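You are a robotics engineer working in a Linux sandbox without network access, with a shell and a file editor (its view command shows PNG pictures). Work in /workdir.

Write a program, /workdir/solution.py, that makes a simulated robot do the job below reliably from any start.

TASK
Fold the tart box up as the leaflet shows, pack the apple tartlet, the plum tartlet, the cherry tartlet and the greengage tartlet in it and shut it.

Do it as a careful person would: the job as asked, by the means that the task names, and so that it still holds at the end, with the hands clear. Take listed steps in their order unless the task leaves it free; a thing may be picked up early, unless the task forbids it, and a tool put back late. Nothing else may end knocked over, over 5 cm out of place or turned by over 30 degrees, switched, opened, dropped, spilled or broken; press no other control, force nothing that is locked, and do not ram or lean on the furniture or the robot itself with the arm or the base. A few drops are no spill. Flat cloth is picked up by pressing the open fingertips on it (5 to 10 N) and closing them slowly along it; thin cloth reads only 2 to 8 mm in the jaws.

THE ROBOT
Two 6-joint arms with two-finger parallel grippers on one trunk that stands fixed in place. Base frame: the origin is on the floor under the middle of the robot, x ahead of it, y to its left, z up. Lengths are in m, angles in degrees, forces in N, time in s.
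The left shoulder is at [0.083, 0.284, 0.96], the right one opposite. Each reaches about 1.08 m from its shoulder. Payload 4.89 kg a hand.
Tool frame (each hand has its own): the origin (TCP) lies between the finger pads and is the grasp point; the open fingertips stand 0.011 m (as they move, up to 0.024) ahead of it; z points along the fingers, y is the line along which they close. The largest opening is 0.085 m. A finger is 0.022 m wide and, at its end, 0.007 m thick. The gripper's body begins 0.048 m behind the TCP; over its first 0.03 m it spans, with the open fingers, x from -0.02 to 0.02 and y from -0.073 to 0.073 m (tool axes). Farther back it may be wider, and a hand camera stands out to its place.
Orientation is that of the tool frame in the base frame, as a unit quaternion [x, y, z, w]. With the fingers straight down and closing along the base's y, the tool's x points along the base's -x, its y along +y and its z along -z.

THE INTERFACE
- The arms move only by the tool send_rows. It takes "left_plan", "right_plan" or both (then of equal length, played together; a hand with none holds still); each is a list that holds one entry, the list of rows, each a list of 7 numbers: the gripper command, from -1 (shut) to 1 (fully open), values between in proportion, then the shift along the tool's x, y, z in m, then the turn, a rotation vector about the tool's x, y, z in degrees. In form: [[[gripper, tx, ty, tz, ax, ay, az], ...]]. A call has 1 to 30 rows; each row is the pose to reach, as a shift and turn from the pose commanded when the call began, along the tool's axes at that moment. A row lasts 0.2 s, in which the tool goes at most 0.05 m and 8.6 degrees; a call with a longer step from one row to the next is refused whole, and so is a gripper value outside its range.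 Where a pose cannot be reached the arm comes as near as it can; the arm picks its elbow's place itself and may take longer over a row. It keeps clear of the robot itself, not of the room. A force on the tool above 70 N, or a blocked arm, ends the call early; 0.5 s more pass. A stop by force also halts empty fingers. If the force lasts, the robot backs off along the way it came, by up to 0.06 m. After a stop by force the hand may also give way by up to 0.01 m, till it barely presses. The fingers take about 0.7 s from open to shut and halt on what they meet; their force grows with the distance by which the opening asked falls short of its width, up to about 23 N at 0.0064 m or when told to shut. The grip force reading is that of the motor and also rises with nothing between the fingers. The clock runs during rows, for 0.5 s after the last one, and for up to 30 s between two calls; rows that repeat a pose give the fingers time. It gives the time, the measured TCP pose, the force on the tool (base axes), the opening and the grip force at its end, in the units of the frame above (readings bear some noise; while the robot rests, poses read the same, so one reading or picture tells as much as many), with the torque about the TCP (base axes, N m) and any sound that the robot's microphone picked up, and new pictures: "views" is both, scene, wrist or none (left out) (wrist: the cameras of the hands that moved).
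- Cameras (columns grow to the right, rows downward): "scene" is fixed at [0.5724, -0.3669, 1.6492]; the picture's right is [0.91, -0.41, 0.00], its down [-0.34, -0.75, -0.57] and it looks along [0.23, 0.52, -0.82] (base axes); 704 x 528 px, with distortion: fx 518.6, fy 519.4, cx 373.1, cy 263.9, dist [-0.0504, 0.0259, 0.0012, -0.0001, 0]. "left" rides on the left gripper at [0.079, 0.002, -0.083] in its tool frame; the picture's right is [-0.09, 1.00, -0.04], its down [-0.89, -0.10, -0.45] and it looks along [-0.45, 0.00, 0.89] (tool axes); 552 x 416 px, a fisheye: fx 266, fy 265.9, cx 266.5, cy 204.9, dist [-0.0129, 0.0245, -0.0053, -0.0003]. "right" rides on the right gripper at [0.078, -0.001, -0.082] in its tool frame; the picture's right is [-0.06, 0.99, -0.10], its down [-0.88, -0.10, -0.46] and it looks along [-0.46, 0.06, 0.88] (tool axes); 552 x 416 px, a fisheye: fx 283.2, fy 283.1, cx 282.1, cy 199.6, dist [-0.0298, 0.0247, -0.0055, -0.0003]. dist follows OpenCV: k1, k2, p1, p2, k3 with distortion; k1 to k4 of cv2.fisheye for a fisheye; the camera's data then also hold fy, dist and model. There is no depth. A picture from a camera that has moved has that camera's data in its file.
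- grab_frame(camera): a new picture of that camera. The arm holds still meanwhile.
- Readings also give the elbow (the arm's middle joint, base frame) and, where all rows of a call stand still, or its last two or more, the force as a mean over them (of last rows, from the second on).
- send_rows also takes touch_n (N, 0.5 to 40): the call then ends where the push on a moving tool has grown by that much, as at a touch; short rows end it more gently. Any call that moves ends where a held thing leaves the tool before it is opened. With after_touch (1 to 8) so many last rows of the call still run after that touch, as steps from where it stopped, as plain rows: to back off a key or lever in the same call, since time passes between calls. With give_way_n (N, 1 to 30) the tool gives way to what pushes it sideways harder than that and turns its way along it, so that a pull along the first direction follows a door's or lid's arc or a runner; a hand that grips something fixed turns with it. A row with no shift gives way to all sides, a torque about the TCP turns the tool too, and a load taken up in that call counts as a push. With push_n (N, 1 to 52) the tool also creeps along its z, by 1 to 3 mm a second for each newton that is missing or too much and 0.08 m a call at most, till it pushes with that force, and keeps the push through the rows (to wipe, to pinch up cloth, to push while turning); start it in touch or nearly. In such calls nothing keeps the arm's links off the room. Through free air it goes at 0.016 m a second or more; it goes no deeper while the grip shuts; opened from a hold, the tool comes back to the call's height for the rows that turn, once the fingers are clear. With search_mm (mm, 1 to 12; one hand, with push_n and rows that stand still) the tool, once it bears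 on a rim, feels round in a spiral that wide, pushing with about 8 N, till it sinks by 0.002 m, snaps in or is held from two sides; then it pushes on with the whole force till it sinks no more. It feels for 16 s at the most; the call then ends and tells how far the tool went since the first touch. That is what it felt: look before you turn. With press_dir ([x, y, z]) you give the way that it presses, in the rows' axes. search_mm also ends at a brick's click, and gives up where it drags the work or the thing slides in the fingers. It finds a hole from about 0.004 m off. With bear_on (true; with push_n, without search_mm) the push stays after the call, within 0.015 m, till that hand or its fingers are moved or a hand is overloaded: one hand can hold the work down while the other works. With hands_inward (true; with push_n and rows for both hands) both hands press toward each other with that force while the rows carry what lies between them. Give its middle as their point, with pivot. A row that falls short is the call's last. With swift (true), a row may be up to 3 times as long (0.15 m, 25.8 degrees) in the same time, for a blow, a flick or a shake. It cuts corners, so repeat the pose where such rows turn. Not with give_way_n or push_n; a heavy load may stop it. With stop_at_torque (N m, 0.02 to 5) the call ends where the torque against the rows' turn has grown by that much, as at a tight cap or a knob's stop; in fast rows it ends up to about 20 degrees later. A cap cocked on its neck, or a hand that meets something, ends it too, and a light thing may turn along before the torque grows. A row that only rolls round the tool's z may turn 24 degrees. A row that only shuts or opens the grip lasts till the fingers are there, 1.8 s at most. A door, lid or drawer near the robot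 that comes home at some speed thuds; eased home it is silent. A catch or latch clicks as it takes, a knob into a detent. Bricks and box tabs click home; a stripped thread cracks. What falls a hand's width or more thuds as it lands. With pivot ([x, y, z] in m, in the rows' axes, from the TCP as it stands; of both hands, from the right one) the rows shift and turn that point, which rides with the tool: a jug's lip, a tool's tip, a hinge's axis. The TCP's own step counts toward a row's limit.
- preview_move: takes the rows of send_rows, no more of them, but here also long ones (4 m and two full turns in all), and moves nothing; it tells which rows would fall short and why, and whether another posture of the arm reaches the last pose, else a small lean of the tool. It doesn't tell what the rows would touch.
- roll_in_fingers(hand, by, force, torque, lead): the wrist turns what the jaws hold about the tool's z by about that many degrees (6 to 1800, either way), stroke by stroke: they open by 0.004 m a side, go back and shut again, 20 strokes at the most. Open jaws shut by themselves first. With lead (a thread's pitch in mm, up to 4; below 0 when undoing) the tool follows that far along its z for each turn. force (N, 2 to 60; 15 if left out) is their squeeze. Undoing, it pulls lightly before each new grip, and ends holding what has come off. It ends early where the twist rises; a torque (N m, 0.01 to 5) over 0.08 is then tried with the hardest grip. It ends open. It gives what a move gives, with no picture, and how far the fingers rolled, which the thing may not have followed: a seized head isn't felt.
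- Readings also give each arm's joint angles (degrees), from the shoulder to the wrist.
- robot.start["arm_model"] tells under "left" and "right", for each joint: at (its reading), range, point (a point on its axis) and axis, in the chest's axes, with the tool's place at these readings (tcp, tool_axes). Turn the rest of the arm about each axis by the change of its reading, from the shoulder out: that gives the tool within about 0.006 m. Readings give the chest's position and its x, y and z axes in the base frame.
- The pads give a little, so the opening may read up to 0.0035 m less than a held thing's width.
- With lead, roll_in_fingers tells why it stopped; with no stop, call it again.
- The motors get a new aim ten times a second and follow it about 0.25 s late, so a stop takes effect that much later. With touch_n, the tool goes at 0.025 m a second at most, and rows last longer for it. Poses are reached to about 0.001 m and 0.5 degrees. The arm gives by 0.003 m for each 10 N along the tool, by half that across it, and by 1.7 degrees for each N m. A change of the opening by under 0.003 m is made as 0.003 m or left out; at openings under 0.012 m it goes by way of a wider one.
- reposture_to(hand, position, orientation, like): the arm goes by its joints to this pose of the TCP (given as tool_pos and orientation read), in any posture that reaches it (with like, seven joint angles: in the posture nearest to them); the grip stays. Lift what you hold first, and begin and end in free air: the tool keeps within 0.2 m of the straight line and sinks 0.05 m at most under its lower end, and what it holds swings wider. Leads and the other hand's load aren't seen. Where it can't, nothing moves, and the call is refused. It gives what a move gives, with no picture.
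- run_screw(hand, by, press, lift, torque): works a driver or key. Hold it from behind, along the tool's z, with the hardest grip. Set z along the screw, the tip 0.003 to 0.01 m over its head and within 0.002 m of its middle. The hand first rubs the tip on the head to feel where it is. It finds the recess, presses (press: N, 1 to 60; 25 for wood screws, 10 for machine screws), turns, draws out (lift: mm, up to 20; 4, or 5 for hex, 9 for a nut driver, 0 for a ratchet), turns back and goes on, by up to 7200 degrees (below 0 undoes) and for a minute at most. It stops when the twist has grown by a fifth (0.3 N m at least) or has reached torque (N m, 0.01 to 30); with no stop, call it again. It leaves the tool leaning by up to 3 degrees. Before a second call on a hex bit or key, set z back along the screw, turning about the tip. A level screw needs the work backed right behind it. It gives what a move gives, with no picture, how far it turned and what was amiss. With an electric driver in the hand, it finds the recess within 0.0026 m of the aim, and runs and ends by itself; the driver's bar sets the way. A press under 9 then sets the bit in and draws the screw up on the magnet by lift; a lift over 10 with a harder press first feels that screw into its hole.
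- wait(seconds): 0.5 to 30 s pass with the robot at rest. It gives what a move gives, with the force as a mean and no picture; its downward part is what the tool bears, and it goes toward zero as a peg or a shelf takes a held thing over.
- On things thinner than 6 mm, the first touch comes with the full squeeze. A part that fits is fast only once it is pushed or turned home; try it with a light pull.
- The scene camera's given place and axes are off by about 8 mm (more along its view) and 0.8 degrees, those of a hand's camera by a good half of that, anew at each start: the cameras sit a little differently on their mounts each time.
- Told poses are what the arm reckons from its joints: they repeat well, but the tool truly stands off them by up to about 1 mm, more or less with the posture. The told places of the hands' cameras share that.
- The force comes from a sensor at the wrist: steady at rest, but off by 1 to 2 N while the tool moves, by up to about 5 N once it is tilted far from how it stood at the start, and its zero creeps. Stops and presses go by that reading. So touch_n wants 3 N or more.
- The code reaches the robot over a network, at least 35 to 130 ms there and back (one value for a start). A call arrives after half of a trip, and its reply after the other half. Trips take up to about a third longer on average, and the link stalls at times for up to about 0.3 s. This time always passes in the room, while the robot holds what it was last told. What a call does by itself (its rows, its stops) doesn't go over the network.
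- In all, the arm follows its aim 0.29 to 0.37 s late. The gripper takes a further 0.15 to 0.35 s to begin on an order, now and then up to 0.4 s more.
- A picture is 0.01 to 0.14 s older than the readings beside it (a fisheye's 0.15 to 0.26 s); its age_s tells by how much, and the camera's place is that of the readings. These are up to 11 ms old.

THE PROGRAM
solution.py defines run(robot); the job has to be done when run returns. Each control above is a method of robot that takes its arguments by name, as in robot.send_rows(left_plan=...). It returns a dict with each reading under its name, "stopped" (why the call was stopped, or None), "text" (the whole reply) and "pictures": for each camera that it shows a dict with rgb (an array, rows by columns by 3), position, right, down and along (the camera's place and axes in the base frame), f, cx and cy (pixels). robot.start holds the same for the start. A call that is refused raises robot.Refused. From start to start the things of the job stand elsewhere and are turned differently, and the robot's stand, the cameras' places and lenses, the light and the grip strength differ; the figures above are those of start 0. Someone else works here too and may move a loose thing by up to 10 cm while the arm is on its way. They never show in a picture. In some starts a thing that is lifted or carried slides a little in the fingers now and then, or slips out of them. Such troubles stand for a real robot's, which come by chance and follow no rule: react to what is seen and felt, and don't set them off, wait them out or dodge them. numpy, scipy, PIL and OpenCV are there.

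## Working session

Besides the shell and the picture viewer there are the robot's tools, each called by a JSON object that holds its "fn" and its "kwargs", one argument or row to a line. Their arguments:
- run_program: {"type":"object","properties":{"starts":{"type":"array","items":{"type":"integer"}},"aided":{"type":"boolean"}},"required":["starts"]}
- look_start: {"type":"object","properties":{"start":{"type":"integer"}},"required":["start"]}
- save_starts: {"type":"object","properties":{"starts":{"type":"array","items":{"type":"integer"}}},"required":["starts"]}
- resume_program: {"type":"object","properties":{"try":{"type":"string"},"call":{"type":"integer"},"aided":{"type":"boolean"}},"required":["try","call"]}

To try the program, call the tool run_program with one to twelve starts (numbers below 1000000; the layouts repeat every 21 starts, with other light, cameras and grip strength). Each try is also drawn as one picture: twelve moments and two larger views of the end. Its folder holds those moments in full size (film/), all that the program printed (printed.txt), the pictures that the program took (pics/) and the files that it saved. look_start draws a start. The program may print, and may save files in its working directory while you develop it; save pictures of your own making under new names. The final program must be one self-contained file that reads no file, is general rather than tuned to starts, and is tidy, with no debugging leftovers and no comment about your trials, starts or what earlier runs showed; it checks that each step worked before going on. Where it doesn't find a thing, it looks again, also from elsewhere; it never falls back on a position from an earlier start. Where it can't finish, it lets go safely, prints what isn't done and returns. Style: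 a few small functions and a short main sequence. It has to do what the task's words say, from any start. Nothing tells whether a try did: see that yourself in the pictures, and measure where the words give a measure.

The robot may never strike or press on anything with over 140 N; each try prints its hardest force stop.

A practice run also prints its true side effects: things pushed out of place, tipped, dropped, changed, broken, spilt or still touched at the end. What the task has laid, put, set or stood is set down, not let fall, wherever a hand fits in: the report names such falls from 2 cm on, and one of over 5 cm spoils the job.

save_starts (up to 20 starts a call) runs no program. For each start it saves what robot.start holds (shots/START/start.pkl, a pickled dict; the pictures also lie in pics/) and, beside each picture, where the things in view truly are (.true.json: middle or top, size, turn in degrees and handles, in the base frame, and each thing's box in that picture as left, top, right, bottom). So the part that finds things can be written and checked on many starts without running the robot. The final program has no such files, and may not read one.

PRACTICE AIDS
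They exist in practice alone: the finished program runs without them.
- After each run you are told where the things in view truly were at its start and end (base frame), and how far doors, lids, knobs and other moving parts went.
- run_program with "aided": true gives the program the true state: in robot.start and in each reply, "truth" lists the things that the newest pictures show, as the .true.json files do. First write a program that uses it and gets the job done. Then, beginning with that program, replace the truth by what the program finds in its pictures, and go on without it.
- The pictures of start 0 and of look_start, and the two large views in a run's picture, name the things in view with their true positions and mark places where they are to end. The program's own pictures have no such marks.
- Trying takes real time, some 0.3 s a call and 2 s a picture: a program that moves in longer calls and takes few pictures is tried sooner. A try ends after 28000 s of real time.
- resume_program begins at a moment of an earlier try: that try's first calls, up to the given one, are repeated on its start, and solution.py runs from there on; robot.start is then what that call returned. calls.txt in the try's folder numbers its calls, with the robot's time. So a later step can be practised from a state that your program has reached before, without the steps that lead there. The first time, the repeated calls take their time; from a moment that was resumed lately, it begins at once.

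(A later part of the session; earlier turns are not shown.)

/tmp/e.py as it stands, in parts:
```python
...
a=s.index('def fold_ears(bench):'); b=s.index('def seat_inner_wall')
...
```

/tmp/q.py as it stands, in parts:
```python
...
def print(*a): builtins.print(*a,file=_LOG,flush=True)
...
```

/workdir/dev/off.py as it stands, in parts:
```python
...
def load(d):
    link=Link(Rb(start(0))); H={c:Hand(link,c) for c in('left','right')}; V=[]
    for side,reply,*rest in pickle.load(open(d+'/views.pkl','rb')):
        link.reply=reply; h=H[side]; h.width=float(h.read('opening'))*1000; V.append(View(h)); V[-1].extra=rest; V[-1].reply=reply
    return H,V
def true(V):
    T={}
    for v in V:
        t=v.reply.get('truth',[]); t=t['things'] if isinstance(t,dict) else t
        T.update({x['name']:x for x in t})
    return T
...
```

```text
truly, at the start (base frame, m): tart box middle [0.806, -0.045, 0.743], turned 47.0 degrees; apple tartlet middle [0.753, -0.342, 0.765], turned -92.0 degrees; tart box inside top [0.805, -0.044, 0.745], turned 47.0 degrees; plum tartlet middle [0.718, -0.234, 0.765], turned 122.0 degrees; cherry tartlet middle [0.643, -0.266, 0.765], turned -14.0 degrees; greengage tartlet middle [0.664, -0.351, 0.765], turned 101.0 degrees; tart box left lid wing middle [0.583, 0.036, 0.743], turned to 0.0 degrees (shut 90.0, open 0.0); tart box lid middle [0.65, 0.102, 0.743], turned to -0.0 degrees (shut 90.0, open 0.0); tart box left back ear middle [0.655, -0.046, 0.743], turned to 0.0 degrees (shut 90.0, open 0.0); tart box back wall middle [0.726, 0.03, 0.743], turned to -0.0 degrees (shut 90.0, open 0.0); pastry board middle [0.705, -0.287, 0.748], turned -166.0 degrees; tart box lid flap middle [0.578, 0.171, 0.743], turned to -0.0 degrees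 (shut 90.0, open 0.0); tart box right lid wing middle [0.713, 0.173, 0.743], turned to 0.0 degrees (shut 90.0, open 0.0); tart box right back ear middle [0.798, 0.106, 0.743], turned to 0.0 degrees (shut 90.0, open 0.0); tart box left side middle [0.734, -0.121, 0.743], turned to -0.0 degrees (shut 90.0, open 0.0); tart box right side middle [0.878, 0.031, 0.743], turned to -0.0 degrees (shut 90.0, open 0.0)
truly, at the end (base frame, m): tart box middle [0.822, -0.032, 0.743], turned 33.0 degrees; apple tartlet middle [0.753, -0.342, 0.765], turned -92.0 degrees; tart box inside top [0.821, -0.03, 0.745], turned 33.0 degrees; plum tartlet middle [0.718, -0.234, 0.765], turned 122.0 degrees; cherry tartlet middle [0.643, -0.266, 0.765], turned -14.0 degrees; greengage tartlet middle [0.664, -0.351, 0.765], turned 101.0 degrees; tart box left lid wing middle [0.624, 0.099, 0.743], turned to -0.0 degrees (shut 90.0, open 0.0); tart box left back ear middle [0.675, 0.003, 0.743], turned to 0.0 degrees (shut 90.0, open 0.0); tart box lid middle [0.705, 0.148, 0.743], turned to -0.1 degrees (shut 90.0, open 0.0); tart box lid flap middle [0.65, 0.231, 0.743], turned to 0.0 degrees (shut 90.0, open 0.0); tart box back wall middle [0.762, 0.06, 0.743], turned to 0.0 degrees (shut 90.0, open 0.0); tart box left side middle [0.734, -0.089, 0.743], turned to 0.0 degrees (shut 90.0, open 0.0); tart box right lid wing middle [0.782, 0.202, 0.743], turned to 0.0 degrees (shut 90.0, open 0.0); tart box right back ear middle [0.85, 0.117, 0.743], turned to 0.0 degrees (shut 90.0, open 0.0); tart box right side middle [0.909, 0.026, 0.743], turned to 0.0 degrees (shut 90.0, open 0.0); tart box left front ear middle [0.795, -0.181, 0.743], turned to 0.0 degrees (shut 90.0, open 0.0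)
truly, parts that move: tart box left lid wing turns from 90 (shut) to 0 (open) degrees: 0 at the start, 0 to 0 on the way, -0 at the end; tart box lid turns from 90 (shut) to 0 (open) degrees: -0 at the start, -0.1 to -0 on the way, -0.1 at the end; tart box left back ear turns from 90 (shut) to 0 (open) degrees: 0 at the start, 0 to 0 on the way, 0 at the end; tart box back wall turns from 90 (shut) to 0 (open) degrees: -0 at the start, -0 to -0 on the way, 0 at the end; tart box lid flap turns from 90 (shut) to 0 (open) degrees: -0 at the start, -0 to -0 on the way, 0 at the end; tart box right lid wing turns from 90 (shut) to 0 (open) degrees: 0 at the start, 0 to 0 on the way, 0 at the end; tart box right back ear turns from 90 (shut) to 0 (open) degrees: 0 at the start, 0 to 0 on the way, 0 at the end; tart box left side turns from 90 (shut) to 0 (open) degrees: -0 at the start, -0 to -0 on the way, 0 at the end
Stopped: the blank could not be brought within reach of both hands. Not done: lay it within reach, fold up the sides, fold in the ears, raise the front wall, roll in the inner wall, raise the back wall, fold the lid's wings and flap, pack the tartlets, shut the lid.

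start 50: the program ran to its end; ended at 914 s after 370 calls; force stops 0; side effects: none; picture: runs/081_start50/film.png
truly, at the start (base frame, m): tart box middle [0.815, 0.09, 0.734], turned 34.0 degrees; apple tartlet middle [0.9, -0.33, 0.755], turned -69.0 degrees; tart box inside top [0.814, 0.092, 0.736], turned 34.0 degrees; plum tartlet middle [0.881, -0.164, 0.755], turned -128.0 degrees; cherry tartlet middle [0.956, -0.212, 0.755], turned -158.0 degrees; greengage tartlet middle [0.835, -0.28, 0.755], turned -172.0 degrees; tart box left lid wing middle [0.616, 0.219, 0.734], turned to 0.0 degrees (shut 90.0, open 0.0); tart box left back ear middle [0.667, 0.123, 0.734], turned to 0.0 degrees (shut 90.0, open 0.0); tart box lid middle [0.696, 0.269, 0.734], turned to -0.0 degrees (shut 90.0, open 0.0); tart box back wall middle [0.754, 0.182, 0.734], turned to -0.0 degrees (shut 90.0, open 0.0); tart box lid flap middle [0.641, 0.352, 0.734], turned to 0.0 degrees (shut 90.0, open 0.0); tart box right lid wing middle [0.773, 0.323, 0.734], turned to 0.0 degrees (shut 90.0, open 0.0); tart box left side middle [0.727, 0.032, 0.734], turned to 0.0 degrees (shut 90.0, open 0.0); tart box right back ear middle [0.841, 0.239, 0.734], turned to 0.0 degrees (shut 90.0, open 0.0); tart box right side middle [0.902, 0.148, 0.734], turned to -0.0 degrees (shut 90.0, open 0.0); tart box left front ear middle [0.789, -0.059, 0.734], turned to -0.0 degrees (shut 90.0, open 0.0)
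truly, at the end (base frame, m): tart box middle [0.761, 0.062, 0.734], turned -5.0 degrees; tart box inside top [0.761, 0.064, 0.736], turned -5.0 degrees; tart box lid middle [0.761, 0.067, 0.782], turned to 92.3 degrees (shut 90.0, open 0.0); tart box wall top middle [0.754, -0.019, 0.786], turned to 88.9 degrees (shut 90.0, open 0.0); tart box inner wall middle [0.754, -0.015, 0.76], turned to 90.3 degrees (shut 90.0, open 0.0); tart box right lid wing middle [0.836, 0.058, 0.762], turned to 88.4 degrees (shut 90.0, open 0.0); tart box lid flap middle [0.755, -0.012, 0.758], turned to 87.8 degrees (shut 90.0, open 0.0); tart box front wall middle [0.754, -0.022, 0.76], turned to 89.4 degrees (shut 90.0, open 0.0); tart box right side middle [0.84, 0.055, 0.76], turned to 89.5 degrees (shut 90.0, open 0.0); tart box left front ear middle [0.704, -0.014, 0.76], turned to 89.6 degrees (shut 90.0, open 0.0); tart box left lid wing middle [0.687, 0.071, 0.762], turned to 89.2 degrees (shut 90.0, open 0.0); tart box left side middle [0.682, 0.069, 0.76], turned to 89.6 degrees (shut 90.0, open 0.0); tart box right back ear middle [0.818, 0.138, 0.76], turned to 89.6 degrees (shut 90.0, open 0.0); tart box back wall middle [0.768, 0.146, 0.76], turned to 90.0 degrees (shut 90.0, open 0.0); tart box left back ear middle [0.717, 0.147, 0.76], turned to 89.6 degrees (shut 90.0, open 0.0); pastry board middle [0.893, -0.247, 0.739], turned -28.0 degrees
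truly, parts that move: tart box left lid wing turns from 90 (shut) to 0 (open) degrees: 0 at the start, -0.8 to 152.1 on the way, 89.2 at the end; tart box left back ear turns from 90 (shut) to 0 (open) degrees: 0 at the start, -40.1 to 148 on the way, 89.6 at the end; tart box lid turns from 90 (shut) to 0 (open) degrees: -0 at the start, -0.5 to 92.3 on the way, 92.3 at the end; tart box back wall turns from 90 (shut) to 0 (open) degrees: -0 at the start, -0.1 to 90.5 on the way, 90 at the end; tart box lid flap turns from 90 (shut) to 0 (open) degrees: 0 at the start, 0 to 116.3 on the way, 87.8 at the end; tart box right lid wing turns from 90 (shut) to 0 (open) degrees: 0 at the start, 0 to 150.8 on the way, 88.4 at the end; tart box left side turns from 90 (shut) to 0 (open) degrees: 0 at the start, 0 to 149.7 on the way, 89.6 at the end; tart box right back ear turns from 90 (shut) to 0 (open) degrees: 0 at the start, -27.9 to 148.3 on the way, 89.6 at the end
The box is folded, packed and shut.

start 55: the program ran to its end; ended at 1019 s after 414 calls; force stops 0; side effects: none; picture: runs/081_start55/film.png
truly, at the start (base frame, m): tart box middle [0.809, 0.498, 0.74], turned -176.0 degrees; apple tartlet middle [0.815, -0.041, 0.76], turned 76.0 degrees; tart box inside top [0.809, 0.497, 0.741], turned -176.0 degrees; plum tartlet middle [0.925, -0.091, 0.76], turned 19.0 degrees; cherry tartlet middle [0.875, 0.004, 0.76], turned -30.0 degrees; greengage tartlet middle [0.963, -0.029, 0.76], turned 10.0 degrees; tart box right back ear middle [0.712, 0.382, 0.74], turned to 0.0 degrees (shut 90.0, open 0.0); tart box right lid wing middle [0.73, 0.275, 0.74], turned to 0.0 degrees (shut 90.0, open 0.0); tart box right side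 middle [0.705, 0.491, 0.74], turned to -0.0 degrees (shut 90.0, open 0.0); tart box lid middle [0.824, 0.285, 0.74], turned to 0.0 degrees (shut 90.0, open 0.0); tart box back wall middle [0.817, 0.389, 0.74], turned to -0.0 degrees (shut 90.0, open 0.0); tart box lid flap middle [0.831, 0.185, 0.74], turned to 0.0 degrees (shut 90.0, open 0.0); pastry board middle [0.903, -0.032, 0.744], turned 66.0 degrees; tart box right front ear middle [0.697, 0.601, 0.74], turned to -0.0 degrees (shut 90.0, open 0.0); tart box left lid wing middle [0.918, 0.288, 0.74], turned to 0.0 degrees (shut 90.0, open 0.0); tart box left back ear middle [0.921, 0.397, 0.74], turned to 0.0 degrees (shut 90.0, open 0.0)
truly, at the end (base frame, m): tart box middle [0.675, 0.186, 0.74], turned 4.0 degrees; apple tartlet middle [0.639, 0.218, 0.752], turned 44.0 degrees; tart box inside top [0.674, 0.188, 0.741], turned 4.0 degrees; tart box lid middle [0.674, 0.193, 0.787], turned to 94.7 degrees (shut 90.0, open 0.0); tart box wall top middle [0.68, 0.105, 0.79], turned to 92.5 degrees (shut 90.0, open 0.0); tart box inner wall middle [0.68, 0.109, 0.765], turned to 86.7 degrees (shut 90.0, open 0.0); tart box right lid wing middle [0.749, 0.196, 0.767], turned to 88.0 degrees (shut 90.0, open 0.0); tart box lid flap middle [0.68, 0.114, 0.763], turned to 85.0 degrees (shut 90.0, open 0.0); tart box front wall middle [0.681, 0.102, 0.765], turned to 89.5 degrees (shut 90.0, open 0.0); tart box right side middle [0.754, 0.192, 0.765], turned to 89.7 degrees (shut 90.0, open 0.0); tart box left front ear middle [0.631, 0.102, 0.765], turned to 89.6 degrees (shut 90.0, open 0.0); tart box left lid wing middle [0.6, 0.185, 0.767], turned to 89.0 degrees (shut 90.0, open 0.0); tart box left side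 middle [0.596, 0.18, 0.765], turned to 89.7 degrees (shut 90.0, open 0.0); tart box right back ear middle [0.719, 0.27, 0.765], turned to 89.5 degrees (shut 90.0, open 0.0); tart box back wall middle [0.669, 0.271, 0.765], turned to 87.7 degrees (shut 90.0, open 0.0); tart box left back ear middle [0.618, 0.263, 0.765], turned to 89.5 degrees (shut 90.0, open 0.0)
truly, parts that move: tart box right back ear turns from 90 (shut) to 0 (open) degrees: 0 at the start, -27.9 to 148.3 on the way, 89.5 at the end; tart box right lid wing turns from 90 (shut) to 0 (open) degrees: 0 at the start, 0 to 150.2 on the way, 88 at the end; tart box right side turns from 90 (shut) to 0 (open) degrees: -0 at the start, -0 to 146.7 on the way, 89.7 at the end; tart box lid turns from 90 (shut) to 0 (open) degrees: 0 at the start, -0.5 to 94.7 on the way, 94.7 at the end; tart box back wall turns from 90 (shut) to 0 (open) degrees: -0 at the start, -0.3 to 90.5 on the way, 87.7 at the end; tart box lid flap turns from 90 (shut) to 0 (open) degrees: 0 at the start, 0 to 117.1 on the way, 85 at the end; tart box right front ear turns from 90 (shut) to 0 (open) degrees: -0 at the start, -27.9 to 143.9 on the way, 89.6 at the end; tart box left lid wing turns from 90 (shut) to 0 (open) degrees: 0 at the start, 0 to 151.9 on the way, 89 at the end
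The box is folded, packed and shut.

start 57: the program ran to its end; ended at 877 s after 361 calls; force stops 0; side effects: none; picture: runs/081_start57/film.png
truly, at the start (base frame, m): tart box middle [0.755, 0.265, 0.749], turned -18.0 degrees; apple tartlet middle [0.757, -0.187, 0.77], turned 18.0 degrees; tart box inside top [0.755, 0.266, 0.751], turned -18.0 degrees; plum tartlet middle [0.839, -0.228, 0.77], turned 91.0 degrees; cherry tartlet middle [0.809, -0.107, 0.77], turned 94.0 degrees; greengage tartlet middle [0.888, -0.121, 0.77], turned -79.0 degrees; tart box left side middle [0.655, 0.297, 0.749], turned to -0.0 degrees (shut 90.0, open 0.0); tart box left front ear middle [0.621, 0.193, 0.749], turned to -0.0 degrees (shut 90.0, open 0.0); tart box left back ear middle [0.689, 0.401, 0.749], turned to 0.0 degrees (shut 90.0, open 0.0); tart box front wall middle [0.72, 0.161, 0.749], turned to -0.0 degrees (shut 90.0, open 0.0); tart box wall top middle [0.712, 0.133, 0.749], turned to -0.0 degrees (shut 90.0, open 0.0); tart box back wall middle [0.789, 0.369, 0.749], turned to -0.0 degrees (shut 90.0, open 0.0); tart box inner wall middle [0.703, 0.106, 0.749], turned to 0.0 degrees (shut 90.0, open 0.0); tart box right side middle [0.854, 0.232, 0.749], turned to -0.0 degrees (shut 90.0, open 0.0); tart box left lid wing middle [0.733, 0.501, 0.749], turned to 0.0 degrees (shut 90.0, open 0.0); tart box right front ear middle [0.82, 0.128, 0.749], turned to -0.0 degrees (shut 90.0, open 0.0)
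truly, at the end (base frame, m): tart box middle [0.721, 0.141, 0.749], turned 5.0 degrees; tart box inside top [0.721, 0.143, 0.751], turned 5.0 degrees; greengage tartlet middle [0.754, 0.116, 0.761], turned 104.0 degrees; tart box lid middle [0.72, 0.148, 0.797], turned to 93.8 degrees (shut 90.0, open 0.0); tart box wall top middle [0.728, 0.061, 0.8], turned to 91.4 degrees (shut 90.0, open 0.0); tart box inner wall middle [0.728, 0.065, 0.775], turned to 87.8 degrees (shut 90.0, open 0.0); tart box lid flap middle [0.728, 0.069, 0.773], turned to 86.1 degrees (shut 90.0, open 0.0); tart box right lid wing middle [0.795, 0.152, 0.777], turned to 88.3 degrees (shut 90.0, open 0.0); tart box front wall middle [0.729, 0.057, 0.775], turned to 89.4 degrees (shut 90.0, open 0.0); tart box right front ear middle [0.778, 0.065, 0.775], turned to 89.6 degrees (shut 90.0, open 0.0); tart box right side middle [0.8, 0.149, 0.775], turned to 89.6 degrees (shut 90.0, open 0.0); tart box left front ear middle [0.679, 0.056, 0.775], turned to 89.6 degrees (shut 90.0, open 0.0); tart box left lid wing middle [0.646, 0.139, 0.777], turned to 89.9 degrees (shut 90.0, open 0.0); tart box left side middle [0.642, 0.134, 0.775], turned to 89.8 degrees (shut 90.0, open 0.0); tart box right back ear middle [0.764, 0.227, 0.775], turned to 89.5 degrees (shut 90.0, open 0.0); tart box back wall middle [0.713, 0.226, 0.775], turned to 88.6 degrees (shut 90.0, open 0.0)
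truly, parts that move: tart box left side turns from 90 (shut) to 0 (open) degrees: -0 at the start, -0 to 149.9 on the way, 89.8 at the end; tart box left front ear turns from 90 (shut) to 0 (open) degrees: -0 at the start, -41 to 145 on the way, 89.6 at the end; tart box left back ear turns from 90 (shut) to 0 (open) degrees: 0 at the start, -41 to 147.5 on the way, 89.5 at the end; tart box front wall turns from 90 (shut) to 0 (open) degrees: -0 at the start, -0 to 90.6 on the way, 89.4 at the end; tart box wall top turns from 90 (shut) to 0 (open) degrees: -0 at the start, -0 to 92.7 on the way, 91.4 at the end; tart box back wall turns from 90 (shut) to 0 (open) degrees: -0 at the start, -0.1 to 90.5 on the way, 88.6 at the end; tart box inner wall turns from 90 (shut) to 0 (open) degrees: 0 at the start, 0 to 125.2 on the way, 87.8 at the end; tart box right side turns from 90 (shut) to 0 (open) degrees: -0 at the start, -0 to 146 on the way, 89.6 at the end
The box is folded, packed and shut.

start 58: the program ran to its end; ended at 1103 s after 466 calls; force stops 0; side effects: none; picture: runs/081_start58/film.png
truly, at the start (base frame, m): tart box middle [0.772, 0.359, 0.739], turned 46.0 degrees; apple tartlet middle [0.942, -0.089, 0.759], turned 175.0 degrees; tart box inside top [0.771, 0.36, 0.741], turned 46.0 degrees; plum tartlet middle [1.015, -0.03, 0.759], turned 84.0 degrees; cherry tartlet middle [0.952, 0.048, 0.759], turned 83.0 degrees; greengage tartlet middle [0.892, -0.023, 0.759], turned 96.0 degrees; tart box left back ear middle [0.621, 0.359, 0.739], turned to 0.0 degrees (shut 90.0, open 0.0); tart box left lid wing middle [0.55, 0.442, 0.739], turned to 0.0 degrees (shut 90.0, open 0.0); tart box left side middle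 [0.699, 0.283, 0.739], turned to 0.0 degrees (shut 90.0, open 0.0); tart box back wall middle [0.693, 0.435, 0.739], turned to -0.0 degrees (shut 90.0, open 0.0); tart box lid middle [0.617, 0.507, 0.739], turned to -0.0 degrees (shut 90.0, open 0.0); tart box left front ear middle [0.779, 0.207, 0.739], turned to -0.0 degrees (shut 90.0, open 0.0); tart box lid flap middle [0.545, 0.577, 0.739], turned to 0.0 degrees (shut 90.0, open 0.0); tart box right back ear middle [0.766, 0.51, 0.739], turned to 0.0 degrees (shut 90.0, open 0.0); tart box right lid wing middle [0.68, 0.578, 0.739], turned to 0.0 degrees (shut 90.0, open 0.0); tart box front wall middle [0.851, 0.283, 0.739], turned to -0.0 degrees (shut 90.0, open 0.0)
truly, at the end (base frame, m): tart box middle [0.73, 0.148, 0.739], turned 5.0 degrees; apple tartlet middle [0.703, 0.12, 0.751], turned -26.0 degrees; tart box inside top [0.729, 0.15, 0.741], turned 5.0 degrees; greengage tartlet middle [0.697, 0.18, 0.751], turned 134.0 degrees; tart box lid middle [0.729, 0.153, 0.787], turned to 92.7 degrees (shut 90.0, open 0.0); tart box wall top middle [0.737, 0.068, 0.79], turned to 92.5 degrees (shut 90.0, open 0.0); tart box inner wall middle [0.737, 0.071, 0.765], turned to 86.7 degrees (shut 90.0, open 0.0); tart box right lid wing middle [0.804, 0.158, 0.767], turned to 88.4 degrees (shut 90.0, open 0.0); tart box lid flap middle [0.736, 0.075, 0.763], turned to 87.5 degrees (shut 90.0, open 0.0); tart box front wall middle [0.737, 0.064, 0.765], turned to 89.5 degrees (shut 90.0, open 0.0); tart box right side middle [0.808, 0.155, 0.765], turned to 89.7 degrees (shut 90.0, open 0.0); tart box left front ear middle [0.687, 0.063, 0.765], turned to 89.6 degrees (shut 90.0, open 0.0); tart box left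 lid wing middle [0.655, 0.144, 0.767], turned to 88.9 degrees (shut 90.0, open 0.0); tart box left side middle [0.651, 0.141, 0.765], turned to 89.5 degrees (shut 90.0, open 0.0); tart box back wall middle [0.722, 0.232, 0.765], turned to 89.7 degrees (shut 90.0, open 0.0); tart box right back ear middle [0.773, 0.233, 0.765], turned to 89.6 degrees (shut 90.0, open 0.0)
truly, parts that move: tart box left back ear turns from 90 (shut) to 0 (open) degrees: 0 at the start, -35.1 to 147.2 on the way, 89.6 at the end; tart box left lid wing turns from 90 (shut) to 0 (open) degrees: 0 at the start, -1.1 to 151.7 on the way, 88.9 at the end; tart box left side turns from 90 (shut) to 0 (open) degrees: 0 at the start, -1 to 148.5 on the way, 89.5 at the end; tart box back wall turns from 90 (shut) to 0 (open) degrees: -0 at the start, -0.1 to 90.5 on the way, 89.7 at the end; tart box lid turns from 90 (shut) to 0 (open) degrees: -0 at the start, -0.5 to 92.7 on the way, 92.7 at the end; tart box left front ear turns from 90 (shut) to 0 (open) degrees: -0 at the start, -35.1 to 144.6 on the way, 89.6 at the end; tart box lid flap turns from 90 (shut) to 0 (open) degrees: 0 at the start, 0 to 118 on the way, 87.5 at the end; tart box right back ear turns from 90 (shut) to 0 (open) degrees: 0 at the start, -27.9 to 148.7 on the way, 89.6 at the end
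The box is folded, packed and shut.

start 60: the program ran to its end; ended at 1093 s after 435 calls; force stops 0; side effects: none; picture: runs/081_start60/film.png
truly, at the start (base frame, m): tart box middle [0.752, 0.286, 0.748], turned 42.0 degrees; apple tartlet middle [0.822, 0.003, 0.768], turned -9.0 degrees; tart box inside top [0.75, 0.287, 0.749], turned 42.0 degrees; plum tartlet middle [0.804, -0.1, 0.768], turned 17.0 degrees; cherry tartlet middle [0.872, -0.044, 0.768], turned 166.0 degrees; greengage tartlet middle [0.735, -0.055, 0.768], turned 50.0 degrees; tart box left back ear middle [0.601, 0.297, 0.748], turned to 0.0 degrees (shut 90.0, open 0.0); tart box back wall middle [0.678, 0.367, 0.748], turned to -0.0 degrees (shut 90.0, open 0.0); tart box left lid wing middle [0.536, 0.384, 0.748], turned to 0.0 degrees (shut 90.0, open 0.0); tart box lid middle [0.608, 0.445, 0.748], turned to -0.0 degrees (shut 90.0, open 0.0); tart box left side middle [0.674, 0.216, 0.748], turned to -0.0 degrees (shut 90.0, open 0.0); tart box right back ear middle [0.756, 0.437, 0.748], turned to 0.0 degrees (shut 90.0, open 0.0); tart box right lid wing middle [0.676, 0.51, 0.748], turned to 0.0 degrees (shut 90.0, open 0.0); tart box lid flap middle [0.542, 0.519, 0.748], turned to 0.0 degrees (shut 90.0, open 0.0); tart box right side middle [0.829, 0.356, 0.748], turned to -0.0 degrees (shut 90.0, open 0.0); tart box left front ear middle [0.747, 0.134, 0.748], turned to -0.0 degrees (shut 90.0, open 0.0)
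truly, at the end (base frame, m): tart box middle [0.668, 0.174, 0.748], turned 6.0 degrees; apple tartlet middle [0.716, 0.206, 0.76], turned -136.0 degrees; tart box inside top [0.667, 0.176, 0.749], turned 6.0 degrees; plum tartlet middle [0.64, 0.143, 0.76], turned 68.0 degrees; cherry tartlet middle [0.694, 0.209, 0.781], turned 88.0 degrees; greengage tartlet middle [0.634, 0.203, 0.76], turned 7.0 degrees; tart box right lid wing middle [0.724, 0.365, 0.838], turned to 87.7 degrees (shut 90.0, open 0.0); tart box lid flap middle [0.642, 0.427, 0.883], turned to 67.8 degrees (shut 90.0, open 0.0); tart box right back ear middle [0.71, 0.262, 0.773], turned to 85.6 degrees (shut 90.0, open 0.0); tart box wall top middle [0.676, 0.094, 0.798], turned to 92.2 degrees (shut 90.0, open 0.0); tart box right side middle [0.746, 0.182, 0.773], turned to 89.7 degrees (shut 90.0, open 0.0); tart box lid middle [0.649, 0.366, 0.819], turned to -0.2 degrees (shut 90.0, open 0.0); tart box left back ear middle [0.609, 0.252, 0.773], turned to 85.6 degrees (shut 90.0, open 0.0); tart box left lid wing middle [0.575, 0.35, 0.838], turned to 89.3 degrees (shut 90.0, open 0.0); tart box back wall middle [0.657, 0.279, 0.762], turned to 33.6 degrees (shut 90.0, open 0.0); tart box left side middle [0.589, 0.166, 0.773], turned to 89.8 degrees (shut 90.0, open 0.0)
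truly, parts that move: tart box left back ear turns from 90 (shut) to 0 (open) degrees: 0 at the start, -41.8 to 147.4 on the way, 85.6 at the end; tart box back wall turns from 90 (shut) to 0 (open) degrees: -0 at the start, -0.1 to 90.5 on the way, 33.6 at the end; tart box left lid wing turns from 90 (shut) to 0 (open) degrees: 0 at the start, -0.5 to 152.2 on the way, 89.3 at the end; tart box lid turns from 90 (shut) to 0 (open) degrees: -0 at the start, -0.5 to 0.6 on the way, -0.2 at the end; tart box left side turns from 90 (shut) to 0 (open) degrees: -0 at the start, -0.1 to 150.1 on the way, 89.8 at the end; tart box right back ear turns from 90 (shut) to 0 (open) degrees: 0 at the start, -26.9 to 147.6 on the way, 85.6 at the end; tart box right lid wing turns from 90 (shut) to 0 (open) degrees: 0 at the start, 0 to 149.7 on the way, 87.7 at the end; tart box lid flap turns from 90 (shut) to 0 (open) degrees: 0 at the start, 0 to 117.3 on the way, 67.8 at the end
Stopped: the tartlets could not all be set in the box. Not done: pack the tartlets, shut the lid.

start 63: the program ran to its end; ended at 1118 s after 454 calls; force stops 0; side effects: none; picture: runs/081_start63/film.png
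truly, at the start (base frame, m): tart box middle [0.833, 0.425, 0.74], turned -178.0 degrees; apple tartlet middle [0.957, -0.135, 0.761], turned -59.0 degrees; tart box inside top [0.833, 0.423, 0.742], turned -178.0 degrees; plum tartlet middle [0.842, -0.204, 0.761], turned -137.0 degrees; cherry tartlet middle [0.939, -0.215, 0.761], turned 58.0 degrees; greengage tartlet middle [0.892, -0.118, 0.761], turned -175.0 degrees; tart box right side middle [0.728, 0.422, 0.74], turned to -0.0 degrees (shut 90.0, open 0.0); tart box right back ear middle [0.731, 0.313, 0.74], turned to 0.0 degrees (shut 90.0, open 0.0); tart box right front ear middle [0.725, 0.532, 0.74], turned to -0.0 degrees (shut 90.0, open 0.0); tart box right lid wing middle [0.744, 0.205, 0.74], turned to 0.0 degrees (shut 90.0, open 0.0); tart box back wall middle [0.836, 0.315, 0.74], turned to -0.0 degrees (shut 90.0, open 0.0); tart box front wall middle [0.83, 0.535, 0.74], turned to -0.0 degrees (shut 90.0, open 0.0); tart box lid middle [0.839, 0.211, 0.74], turned to 0.0 degrees (shut 90.0, open 0.0); tart box wall top middle [0.829, 0.564, 0.74], turned to -0.0 degrees (shut 90.0, open 0.0); tart box inner wall middle [0.828, 0.592, 0.74], turned to 0.0 degrees (shut 90.0, open 0.0); tart box left side middle [0.937, 0.428, 0.74], turned to -0.0 degrees (shut 90.0, open 0.0)
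truly, at the end (base frame, m): tart box middle [0.772, 0.096, 0.74], turned 1.0 degrees; apple tartlet middle [0.805, 0.069, 0.752], turned -170.0 degrees; tart box inside top [0.772, 0.098, 0.742], turned 1.0 degrees; tart box lid middle [0.772, 0.101, 0.788], turned to 92.4 degrees (shut 90.0, open 0.0); tart box wall top middle [0.774, 0.015, 0.791], turned to 91.8 degrees (shut 90.0, open 0.0); tart box inner wall middle [0.774, 0.019, 0.766], turned to 87.4 degrees (shut 90.0, open 0.0); tart box right lid wing middle [0.847, 0.1, 0.768], turned to 89.0 degrees (shut 90.0, open 0.0); tart box lid flap middle [0.773, 0.022, 0.764], turned to 87.8 degrees (shut 90.0, open 0.0); tart box front wall middle [0.774, 0.012, 0.766], turned to 89.4 degrees (shut 90.0, open 0.0); tart box right side middle [0.852, 0.097, 0.766], turned to 89.5 degrees (shut 90.0, open 0.0); tart box left front ear middle [0.724, 0.014, 0.766], turned to 89.6 degrees (shut 90.0, open 0.0); tart box left lid wing middle [0.697, 0.097, 0.768], turned to 89.0 degrees (shut 90.0, open 0.0); tart box left side middle [0.693, 0.095, 0.766], turned to 89.5 degrees (shut 90.0, open 0.0); tart box back wall middle [0.771, 0.18, 0.766], turned to 90.0 degrees (shut 90.0, open 0.0); tart box right back ear middle [0.822, 0.178, 0.766], turned to 89.6 degrees (shut 90.0, open 0.0); tart box left back ear middle [0.72, 0.176, 0.766], turned to 89.6 degrees (shut 90.0, open 0.0)
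truly, parts that move: tart box right side turns from 90 (shut) to 0 (open) degrees: -0 at the start, -0 to 146.6 on the way, 89.5 at the end; tart box right back ear turns from 90 (shut) to 0 (open) degrees: 0 at the start, -27.9 to 147.7 on the way, 89.6 at the end; tart box right front ear turns from 90 (shut) to 0 (open) degrees: -0 at the start, -27.9 to 143.4 on the way, 89.6 at the end; tart box right lid wing turns from 90 (shut) to 0 (open) degrees: 0 at the start, 0 to 151.9 on the way, 89 at the end; tart box back wall turns from 90 (shut) to 0 (open) degrees: -0 at the start, -0.1 to 90.5 on the way, 90 at the end; tart box front wall turns from 90 (shut) to 0 (open) degrees: -0 at the start, -0.6 to 90.6 on the way, 89.4 at the end; tart box lid turns from 90 (shut) to 0 (open) degrees: 0 at the start, -0.5 to 92.4 on the way, 92.4 at the end; tart box wall top turns from 90 (shut) to 0 (open) degrees: -0 at the start, -0.4 to 92.9 on the way, 91.8 at the end
The box is folded, packed and shut.

start 66: the program ran to its end; ended at 274 s after 94 calls; force stops 0; side effects: none; picture: runs/081_start66/film.png
truly, at the start (base frame, m): tart box middle [0.806, -0.045, 0.743], turned 47.0 degrees; apple tartlet middle [0.753, -0.342, 0.765], turned -92.0 degrees; tart box inside top [0.805, -0.044, 0.745], turned 47.0 degrees; plum tartlet middle [0.718, -0.234, 0.765], turned 122.0 degrees; cherry tartlet middle [0.643, -0.266, 0.765], turned -14.0 degrees; greengage tartlet middle [0.664, -0.351, 0.765], turned 101.0 degrees; tart box lid middle [0.65, 0.102, 0.743], turned to -0.0 degrees (shut 90.0, open 0.0); tart box left lid wing middle [0.583, 0.036, 0.743], turned to 0.0 degrees (shut 90.0, open 0.0); tart box back wall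 middle [0.726, 0.031, 0.743], turned to -0.0 degrees (shut 90.0, open 0.0); tart box left back ear middle [0.655, -0.046, 0.743], turned to 0.0 degrees (shut 90.0, open 0.0); tart box lid flap middle [0.578, 0.171, 0.743], turned to -0.0 degrees (shut 90.0, open 0.0); tart box right lid wing middle [0.712, 0.173, 0.743], turned to 0.0 degrees (shut 90.0, open 0.0); tart box right back ear middle [0.798, 0.106, 0.743], turned to 0.0 degrees (shut 90.0, open 0.0); tart box left side middle [0.734, -0.121, 0.743], turned to -0.0 degrees (shut 90.0, open 0.0); tart box right side middle [0.878, 0.031, 0.743], turned to -0.0 degrees (shut 90.0, open 0.0); pastry board middle [0.705, -0.286, 0.748], turned -166.0 degrees
truly, at the end (base frame, m): tart box middle [0.822, -0.036, 0.743], turned 36.0 degrees; apple tartlet middle [0.753, -0.342, 0.765], turned -92.0 degrees; tart box inside top [0.821, -0.035, 0.745], turned 36.0 degrees; plum tartlet middle [0.718, -0.234, 0.765], turned 122.0 degrees; cherry tartlet middle [0.643, -0.266, 0.765], turned -14.0 degrees; greengage tartlet middle [0.664, -0.351, 0.765], turned 101.0 degrees; tart box left lid wing middle [0.619, 0.086, 0.743], turned to -0.0 degrees (shut 90.0, open 0.0); tart box left back ear middle [0.674, -0.008, 0.743], turned to 0.0 degrees (shut 90.0, open 0.0); tart box lid middle [0.698, 0.138, 0.743], turned to -0.1 degrees (shut 90.0, open 0.0); tart box lid flap middle [0.64, 0.22, 0.743], turned to 0.0 degrees (shut 90.0, open 0.0); tart box back wall middle [0.758, 0.053, 0.743], turned to 0.0 degrees (shut 90.0, open 0.0); tart box left side middle [0.737, -0.097, 0.743], turned to 0.0 degrees (shut 90.0, open 0.0); tart box right lid wing middle [0.773, 0.196, 0.743], turned to 0.0 degrees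 (shut 90.0, open 0.0); tart box right back ear middle [0.844, 0.114, 0.743], turned to 0.0 degrees (shut 90.0, open 0.0); tart box right side middle [0.907, 0.025, 0.743], turned to 0.0 degrees (shut 90.0, open 0.0); tart box left front ear middle [0.801, -0.186, 0.743], turned to 0.0 degrees (shut 90.0, open 0.0)
truly, parts that move: tart box lid turns from 90 (shut) to 0 (open) degrees: -0 at the start, -0.1 to -0 on the way, -0.1 at the end; tart box left lid wing turns from 90 (shut) to 0 (open) degrees: 0 at the start, 0 to 0 on the way, -0 at the end; tart box back wall turns from 90 (shut) to 0 (open) degrees: -0 at the start, -0 to -0 on the way, 0 at the end; tart box left back ear turns from 90 (shut) to 0 (open) degrees: 0 at the start, 0 to 0 on the way, 0 at the end; tart box lid flap turns from 90 (shut) to 0 (open) degrees: -0 at the start, -0 to -0 on the way, 0 at the end; tart box right lid wing turns from 90 (shut) to 0 (open) degrees: 0 at the start, 0 to 0 on the way, 0 at the end; tart box right back ear turns from 90 (shut) to 0 (open) degrees: 0 at the start, 0 to 0 on the way, 0 at the end; tart box left side turns from 90 (shut) to 0 (open) degrees: -0 at the start, -0 to -0 on the way, 0 at the end
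Stopped: the blank could not be brought within reach of both hands. Not done: lay it within reach, fold up the sides, fold in the ears, raise the front wall, roll in the inner wall, raise the back wall, fold the lid's wings and flap, pack the tartlets, shut the lid.

start 71: the program ran to its end; ended at 879 s after 366 calls; force stops 0; side effects: none; picture: runs/081_start71/film.png
truly, at the start (base frame, m): tart box middle [0.815, 0.09, 0.734], turned 34.0 degrees; apple tartlet middle [0.9, -0.33, 0.755], turned -69.0 degrees; tart box inside top [0.814, 0.092, 0.736], turned 34.0 degrees; plum tartlet middle [0.881, -0.164, 0.755], turned -128.0 degrees; cherry tartlet middle [0.956, -0.212, 0.755], turned -158.0 degrees; greengage tartlet middle [0.835, -0.28, 0.755], turned -172.0 degrees; tart box left lid wing middle [0.616, 0.219, 0.734], turned to 0.0 degrees (shut 90.0, open 0.0); tart box left back ear middle [0.667, 0.123, 0.734], turned to 0.0 degrees (shut 90.0, open 0.0); tart box lid middle [0.696, 0.269, 0.734], turned to -0.0 degrees (shut 90.0, open 0.0); tart box back wall middle [0.754, 0.182, 0.734], turned to -0.0 degrees (shut 90.0, open 0.0); tart box left side middle [0.727, 0.032, 0.734], turned to 0.0 degrees (shut 90.0, open 0.0); tart box lid flap middle [0.641, 0.352, 0.734], turned to 0.0 degrees (shut 90.0, open 0.0); tart box right lid wing middle [0.773, 0.323, 0.734], turned to 0.0 degrees (shut 90.0, open 0.0); tart box right back ear middle [0.841, 0.239, 0.734], turned to 0.0 degrees (shut 90.0, open 0.0); tart box left front ear middle [0.789, -0.059, 0.734], turned to -0.0 degrees (shut 90.0, open 0.0); tart box right side middle [0.902, 0.148, 0.734], turned to -0.0 degrees (shut 90.0, open 0.0)
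truly, at the end (base frame, m): tart box middle [0.755, 0.049, 0.734], turned -4.0 degrees; tart box inside top [0.755, 0.051, 0.736], turned -4.0 degrees; plum tartlet middle [0.788, 0.082, 0.746], turned 104.0 degrees; tart box lid middle [0.756, 0.056, 0.782], turned to 94.7 degrees (shut 90.0, open 0.0); tart box wall top middle [0.749, -0.031, 0.785], turned to 93.2 degrees (shut 90.0, open 0.0); tart box inner wall middle [0.749, -0.028, 0.76], turned to 86.0 degrees (shut 90.0, open 0.0); tart box right lid wing middle [0.83, 0.048, 0.762], turned to 88.0 degrees (shut 90.0, open 0.0); tart box lid flap middle [0.75, -0.023, 0.758], turned to 85.0 degrees (shut 90.0, open 0.0); tart box front wall middle [0.749, -0.035, 0.76], turned to 89.5 degrees (shut 90.0, open 0.0); tart box right side middle [0.834, 0.044, 0.76], turned to 89.7 degrees (shut 90.0, open 0.0); tart box left front ear middle [0.699, -0.028, 0.76], turned to 89.6 degrees (shut 90.0, open 0.0); tart box left lid wing middle [0.681, 0.06, 0.762], turned to 88.7 degrees (shut 90.0, open 0.0); tart box left side middle [0.676, 0.055, 0.76], turned to 89.8 degrees (shut 90.0, open 0.0); tart box right back ear middle [0.812, 0.126, 0.76], turned to 89.5 degrees (shut 90.0, open 0.0); tart box back wall middle [0.761, 0.134, 0.76], turned to 87.7 degrees (shut 90.0, open 0.0); tart box left back ear middle [0.711, 0.134, 0.76], turned to 89.5 degrees (shut 90.0, open 0.0)
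truly, parts that move: tart box left lid wing turns from 90 (shut) to 0 (open) degrees: 0 at the start, -0.1 to 151.3 on the way, 88.7 at the end; tart box left back ear turns from 90 (shut) to 0 (open) degrees: 0 at the start, -40 to 143.6 on the way, 89.5 at the end; tart box lid turns from 90 (shut) to 0 (open) degrees: -0 at the start, -0.9 to 94.7 on the way, 94.7 at the end; tart box back wall turns from 90 (shut) to 0 (open) degrees: -0 at the start, -0.1 to 90.5 on the way, 87.7 at the end; tart box left side turns from 90 (shut) to 0 (open) degrees: 0 at the start, 0 to 149.6 on the way, 89.8 at the end; tart box lid flap turns from 90 (shut) to 0 (open) degrees: 0 at the start, 0 to 116.7 on the way, 85 at the end; tart box right lid wing turns from 90 (shut) to 0 (open) degrees: 0 at the start, 0 to 148.2 on the way, 88 at the end; tart box right back ear turns from 90 (shut) to 0 (open) degrees: 0 at the start, -25.2 to 146.9 on the way, 89.5 at the end
The box is folded, packed and shut.
```

```bash
cd /workdir && for d in runs/081_*; do echo "$d: $(cat $d/printed.txt | head -3 | cut -c1-200)"; done
```

```text
runs/081_start41: The box is folded, packed and shut.
runs/081_start42: The box is folded, packed and shut.
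runs/081_start44: The box is folded, packed and shut.
runs/081_start45: Stopped: the blank could not be brought within reach of both hands. Not done: lay it within reach, fold up the sides, fold in the ears, raise the front wall, roll in the inner wall, raise the back wal
runs/081_start50: The box is folded, packed and shut.
runs/081_start55: The box is folded, packed and shut.
runs/081_start57: The box is folded, packed and shut.
runs/081_start58: The box is folded, packed and shut.
runs/081_start60: Stopped: the tartlets could not all be set in the box. Not done: pack the tartlets, shut the lid.
runs/081_start63: The box is folded, packed and shut.
runs/081_start66: Stopped: the blank could not be brought within reach of both hands. Not done: lay it within reach, fold up the sides, fold in the ears, raise the front wall, roll in the inner wall, raise the back wal
runs/081_start71: The box is folded, packed and shut.
```

```bash
cd /workdir && python - <<'EOF'
import json
for s in (3,24,0,21,8,18,39):
    for c in ('scene','left'):
        t=json.load(open(f'shots/{s}/pics/000_{c}.true.json')); t=t['things'] if isinstance(t,dict) else t
        x=[x for x in t if x['name']=='tart box']
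        if x: print(s,x[0]['centre'],x[0]['yaw']); break
EOF
sed -n 1,40p runs/081_start45/calls.txt | cut -c1-170; ls runs/081_start45/pics | tr '\n' ' ' | cut -c1-600; echo; grep -E "push|locate|edge \[" runs/075_start24/log.txt | head -14 | cut -c1-200;  grep -E "push|locate|edge \[" runs/075_start3/log.txt | head -4 | cut -c1-200
```

```text
3 [0.806, -0.045, 0.743] 47.0
24 [0.806, -0.045, 0.743] 47.0
0 [0.833, 0.425, 0.74] -178.0
21 [0.833, 0.425, 0.74] -178.0
8 [0.815, 0.09, 0.734] 34.0
18 [0.752, 0.286, 0.748] 42.0
39 [0.752, 0.286, 0.748] 42.0
1 2.6 s send_rows
2 4.9 s send_rows
3 7.3 s send_rows
4 9.6 s send_rows
5 22.7 s send_rows
6 26.1 s send_rows
7 28.5 s send_rows
8 29.7 s send_rows
9 34.3 s send_rows
10 40.3 s send_rows
11 41.8 s send_rows
12 46.9 s send_rows
13 47.9 s send_rows
14 50.8 s send_rows
15 57.4 s send_rows
16 59.0 s send_rows
17 60.0 s send_rows
18 62.6 s send_rows
19 69.4 s send_rows
20 71.0 s send_rows
21 72.2 s send_rows
22 73.3 s send_rows
23 76.1 s send_rows
24 83.0 s send_rows
25 84.6 s send_rows
26 85.9 s send_rows
27 86.9 s send_rows
28 89.7 s send_rows
29 96.4 s send_rows
30 98.1 s send_rows
31 99.3 s send_rows
32 100.4 s send_rows
33 103.2 s send_rows
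34 110.0 s send_rows
35 111.6 s send_rows
36 112.8 s send_rows
37 113.8 s send_rows
38 116.7 s send_rows
39 122.6 s send_rows
40 124.2 s send_rows
000_left.json 000_left.png 000_right.json 000_right.png 000_scene.json 000_scene.png 001_left.json 001_left.png 002_left.json 002_left.png 003_right.json 003_right.png 005_right.json 005_right.png 012_left.json 012_left.png 020_left.json 020_left.png 025_left.json 025_left.png 032_left.json 032_left.png 039_left.json 039_left.png 046_left.json 046_left.png 053_left.json 053_left.png 060_left.json 060_left.png 066_left.json 066_left.png 072_left.json 072_left.png 078_left.json 078_left.png 084_left.json 084_left.png 090_left.json 090_left.png 096_left.json 096_left.png 102_left.json 102_left.pn

#8 32s edge [611.6 128.6 741.4] -2.0 board [ 704.8 -285.6  741.4] 14
#10 36s locate [807.5 -44.5 741.4] 46.6 moved [ 0.5 -0.2] -0.0 share 0.84 true [-1.3  0.9  0.1] 0.1 tilt 0 
#10 36s push right (-0-193.5j) (710+66j) 49 risk [0.] margins now [-118.8  141.8  297.8   80.    13.1  -69.4   41. ]
#18 65s locate [704.9  59.1 741.4] 48.6 moved [-9.2 -0.6] -0.4 share 0.82 true [-1.1  1.   0.1] -0.0 tilt 0 
#18 65s push left (-117.5+230j) (748+95j) 11 risk [0.] margins now [-124.8   35.6   42.2   31.6  149.3  -18.6   84.2]
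#24 86s locate [757.9  83.4 741.4] 12.8 moved [  7.4 -13.2] 1.6 share 1.0 true [-0.9  0.1  0.1] 0.0 tilt 0 
#24 86s push left (130-68j) (695+76j) -2 risk [0.] margins now [-17.5  87.8  32.5  19.7   9.1  26.7  74.8]
#30 102s locate [694.4  76.1 741.4] -0.5 moved [-0.6  0.4] 1.3 share 1.0 true [-1.1 -0.2  0.1] -0.0 tilt 0 
#38 124s locate [693.5  75.9 741.4] -0.2 moved [-0.1 -0.1] -0.1 share 0.77 true [-0.2  0.   0.1] -0.3 tilt 0 
#67 194s locate [693.9  75.2 741.4] 0.1 moved [ 0.4 -0.7] 0.3 share 1.0 true [-0.6  0.4  0.1] -0.3 tilt 0 LBE=-18 LFE=-18 LS=87 RBE=-12 RFE=-12 RS=85
#81 240s locate [694.5  74.9 741.4] -0.3 moved [ 0.6 -0.4] -0.3 share 1.0 true [-0.5  0.1  0.1] -0.2 tilt 0 LBE=86 LFE=-18 LS=88 RBE=87 RFE=-12 RS=85
#98 293s locate [695.4  75.1 741.4] -0.2 moved [0.9 0.3] 0.1 share 1.0 true [-0.2  0.6  0.1] -0.2 tilt 0 LBE=86 LFE=84 LS=88 RBE=87 RFE=85 RS=86
#8 32s edge [583.9 185.7 741.5] 3.5 board [ 704.7 -288.3  741.5] 14
#10 36s locate [806.7 -48.1 741.5] 46.7 moved [-0.6 -0.4] 0.0 share 0.86 true [ 2.1  2.8 -0. ] 0.1 tilt 0 
#10 36s push right (-0-193.5j) (685+67j) 49 risk [0.] margins now [-102.5  148.1  287.3   80.    12.9  -67.5   43.1]
#18 66s locate [684.4  66.  741.5] 48.4 moved [-0.8 -0.6] -0.3 share 0.86 true [ 1.8  2.5 -0. ] -0.1 tilt 0 
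```

```bash
cd /workdir && python - <<'EOF'
import cv2,glob,numpy as np
f=sorted(glob.glob('runs/081_start45/film/*'))
cv2.imwrite('pics/a.png',np.hstack([cv2.resize(cv2.imread(f[i]),(520,390),interpolation=cv2.INTER_AREA) for i in (1,3,6)]))
EOF
```

```text
(no output)
```

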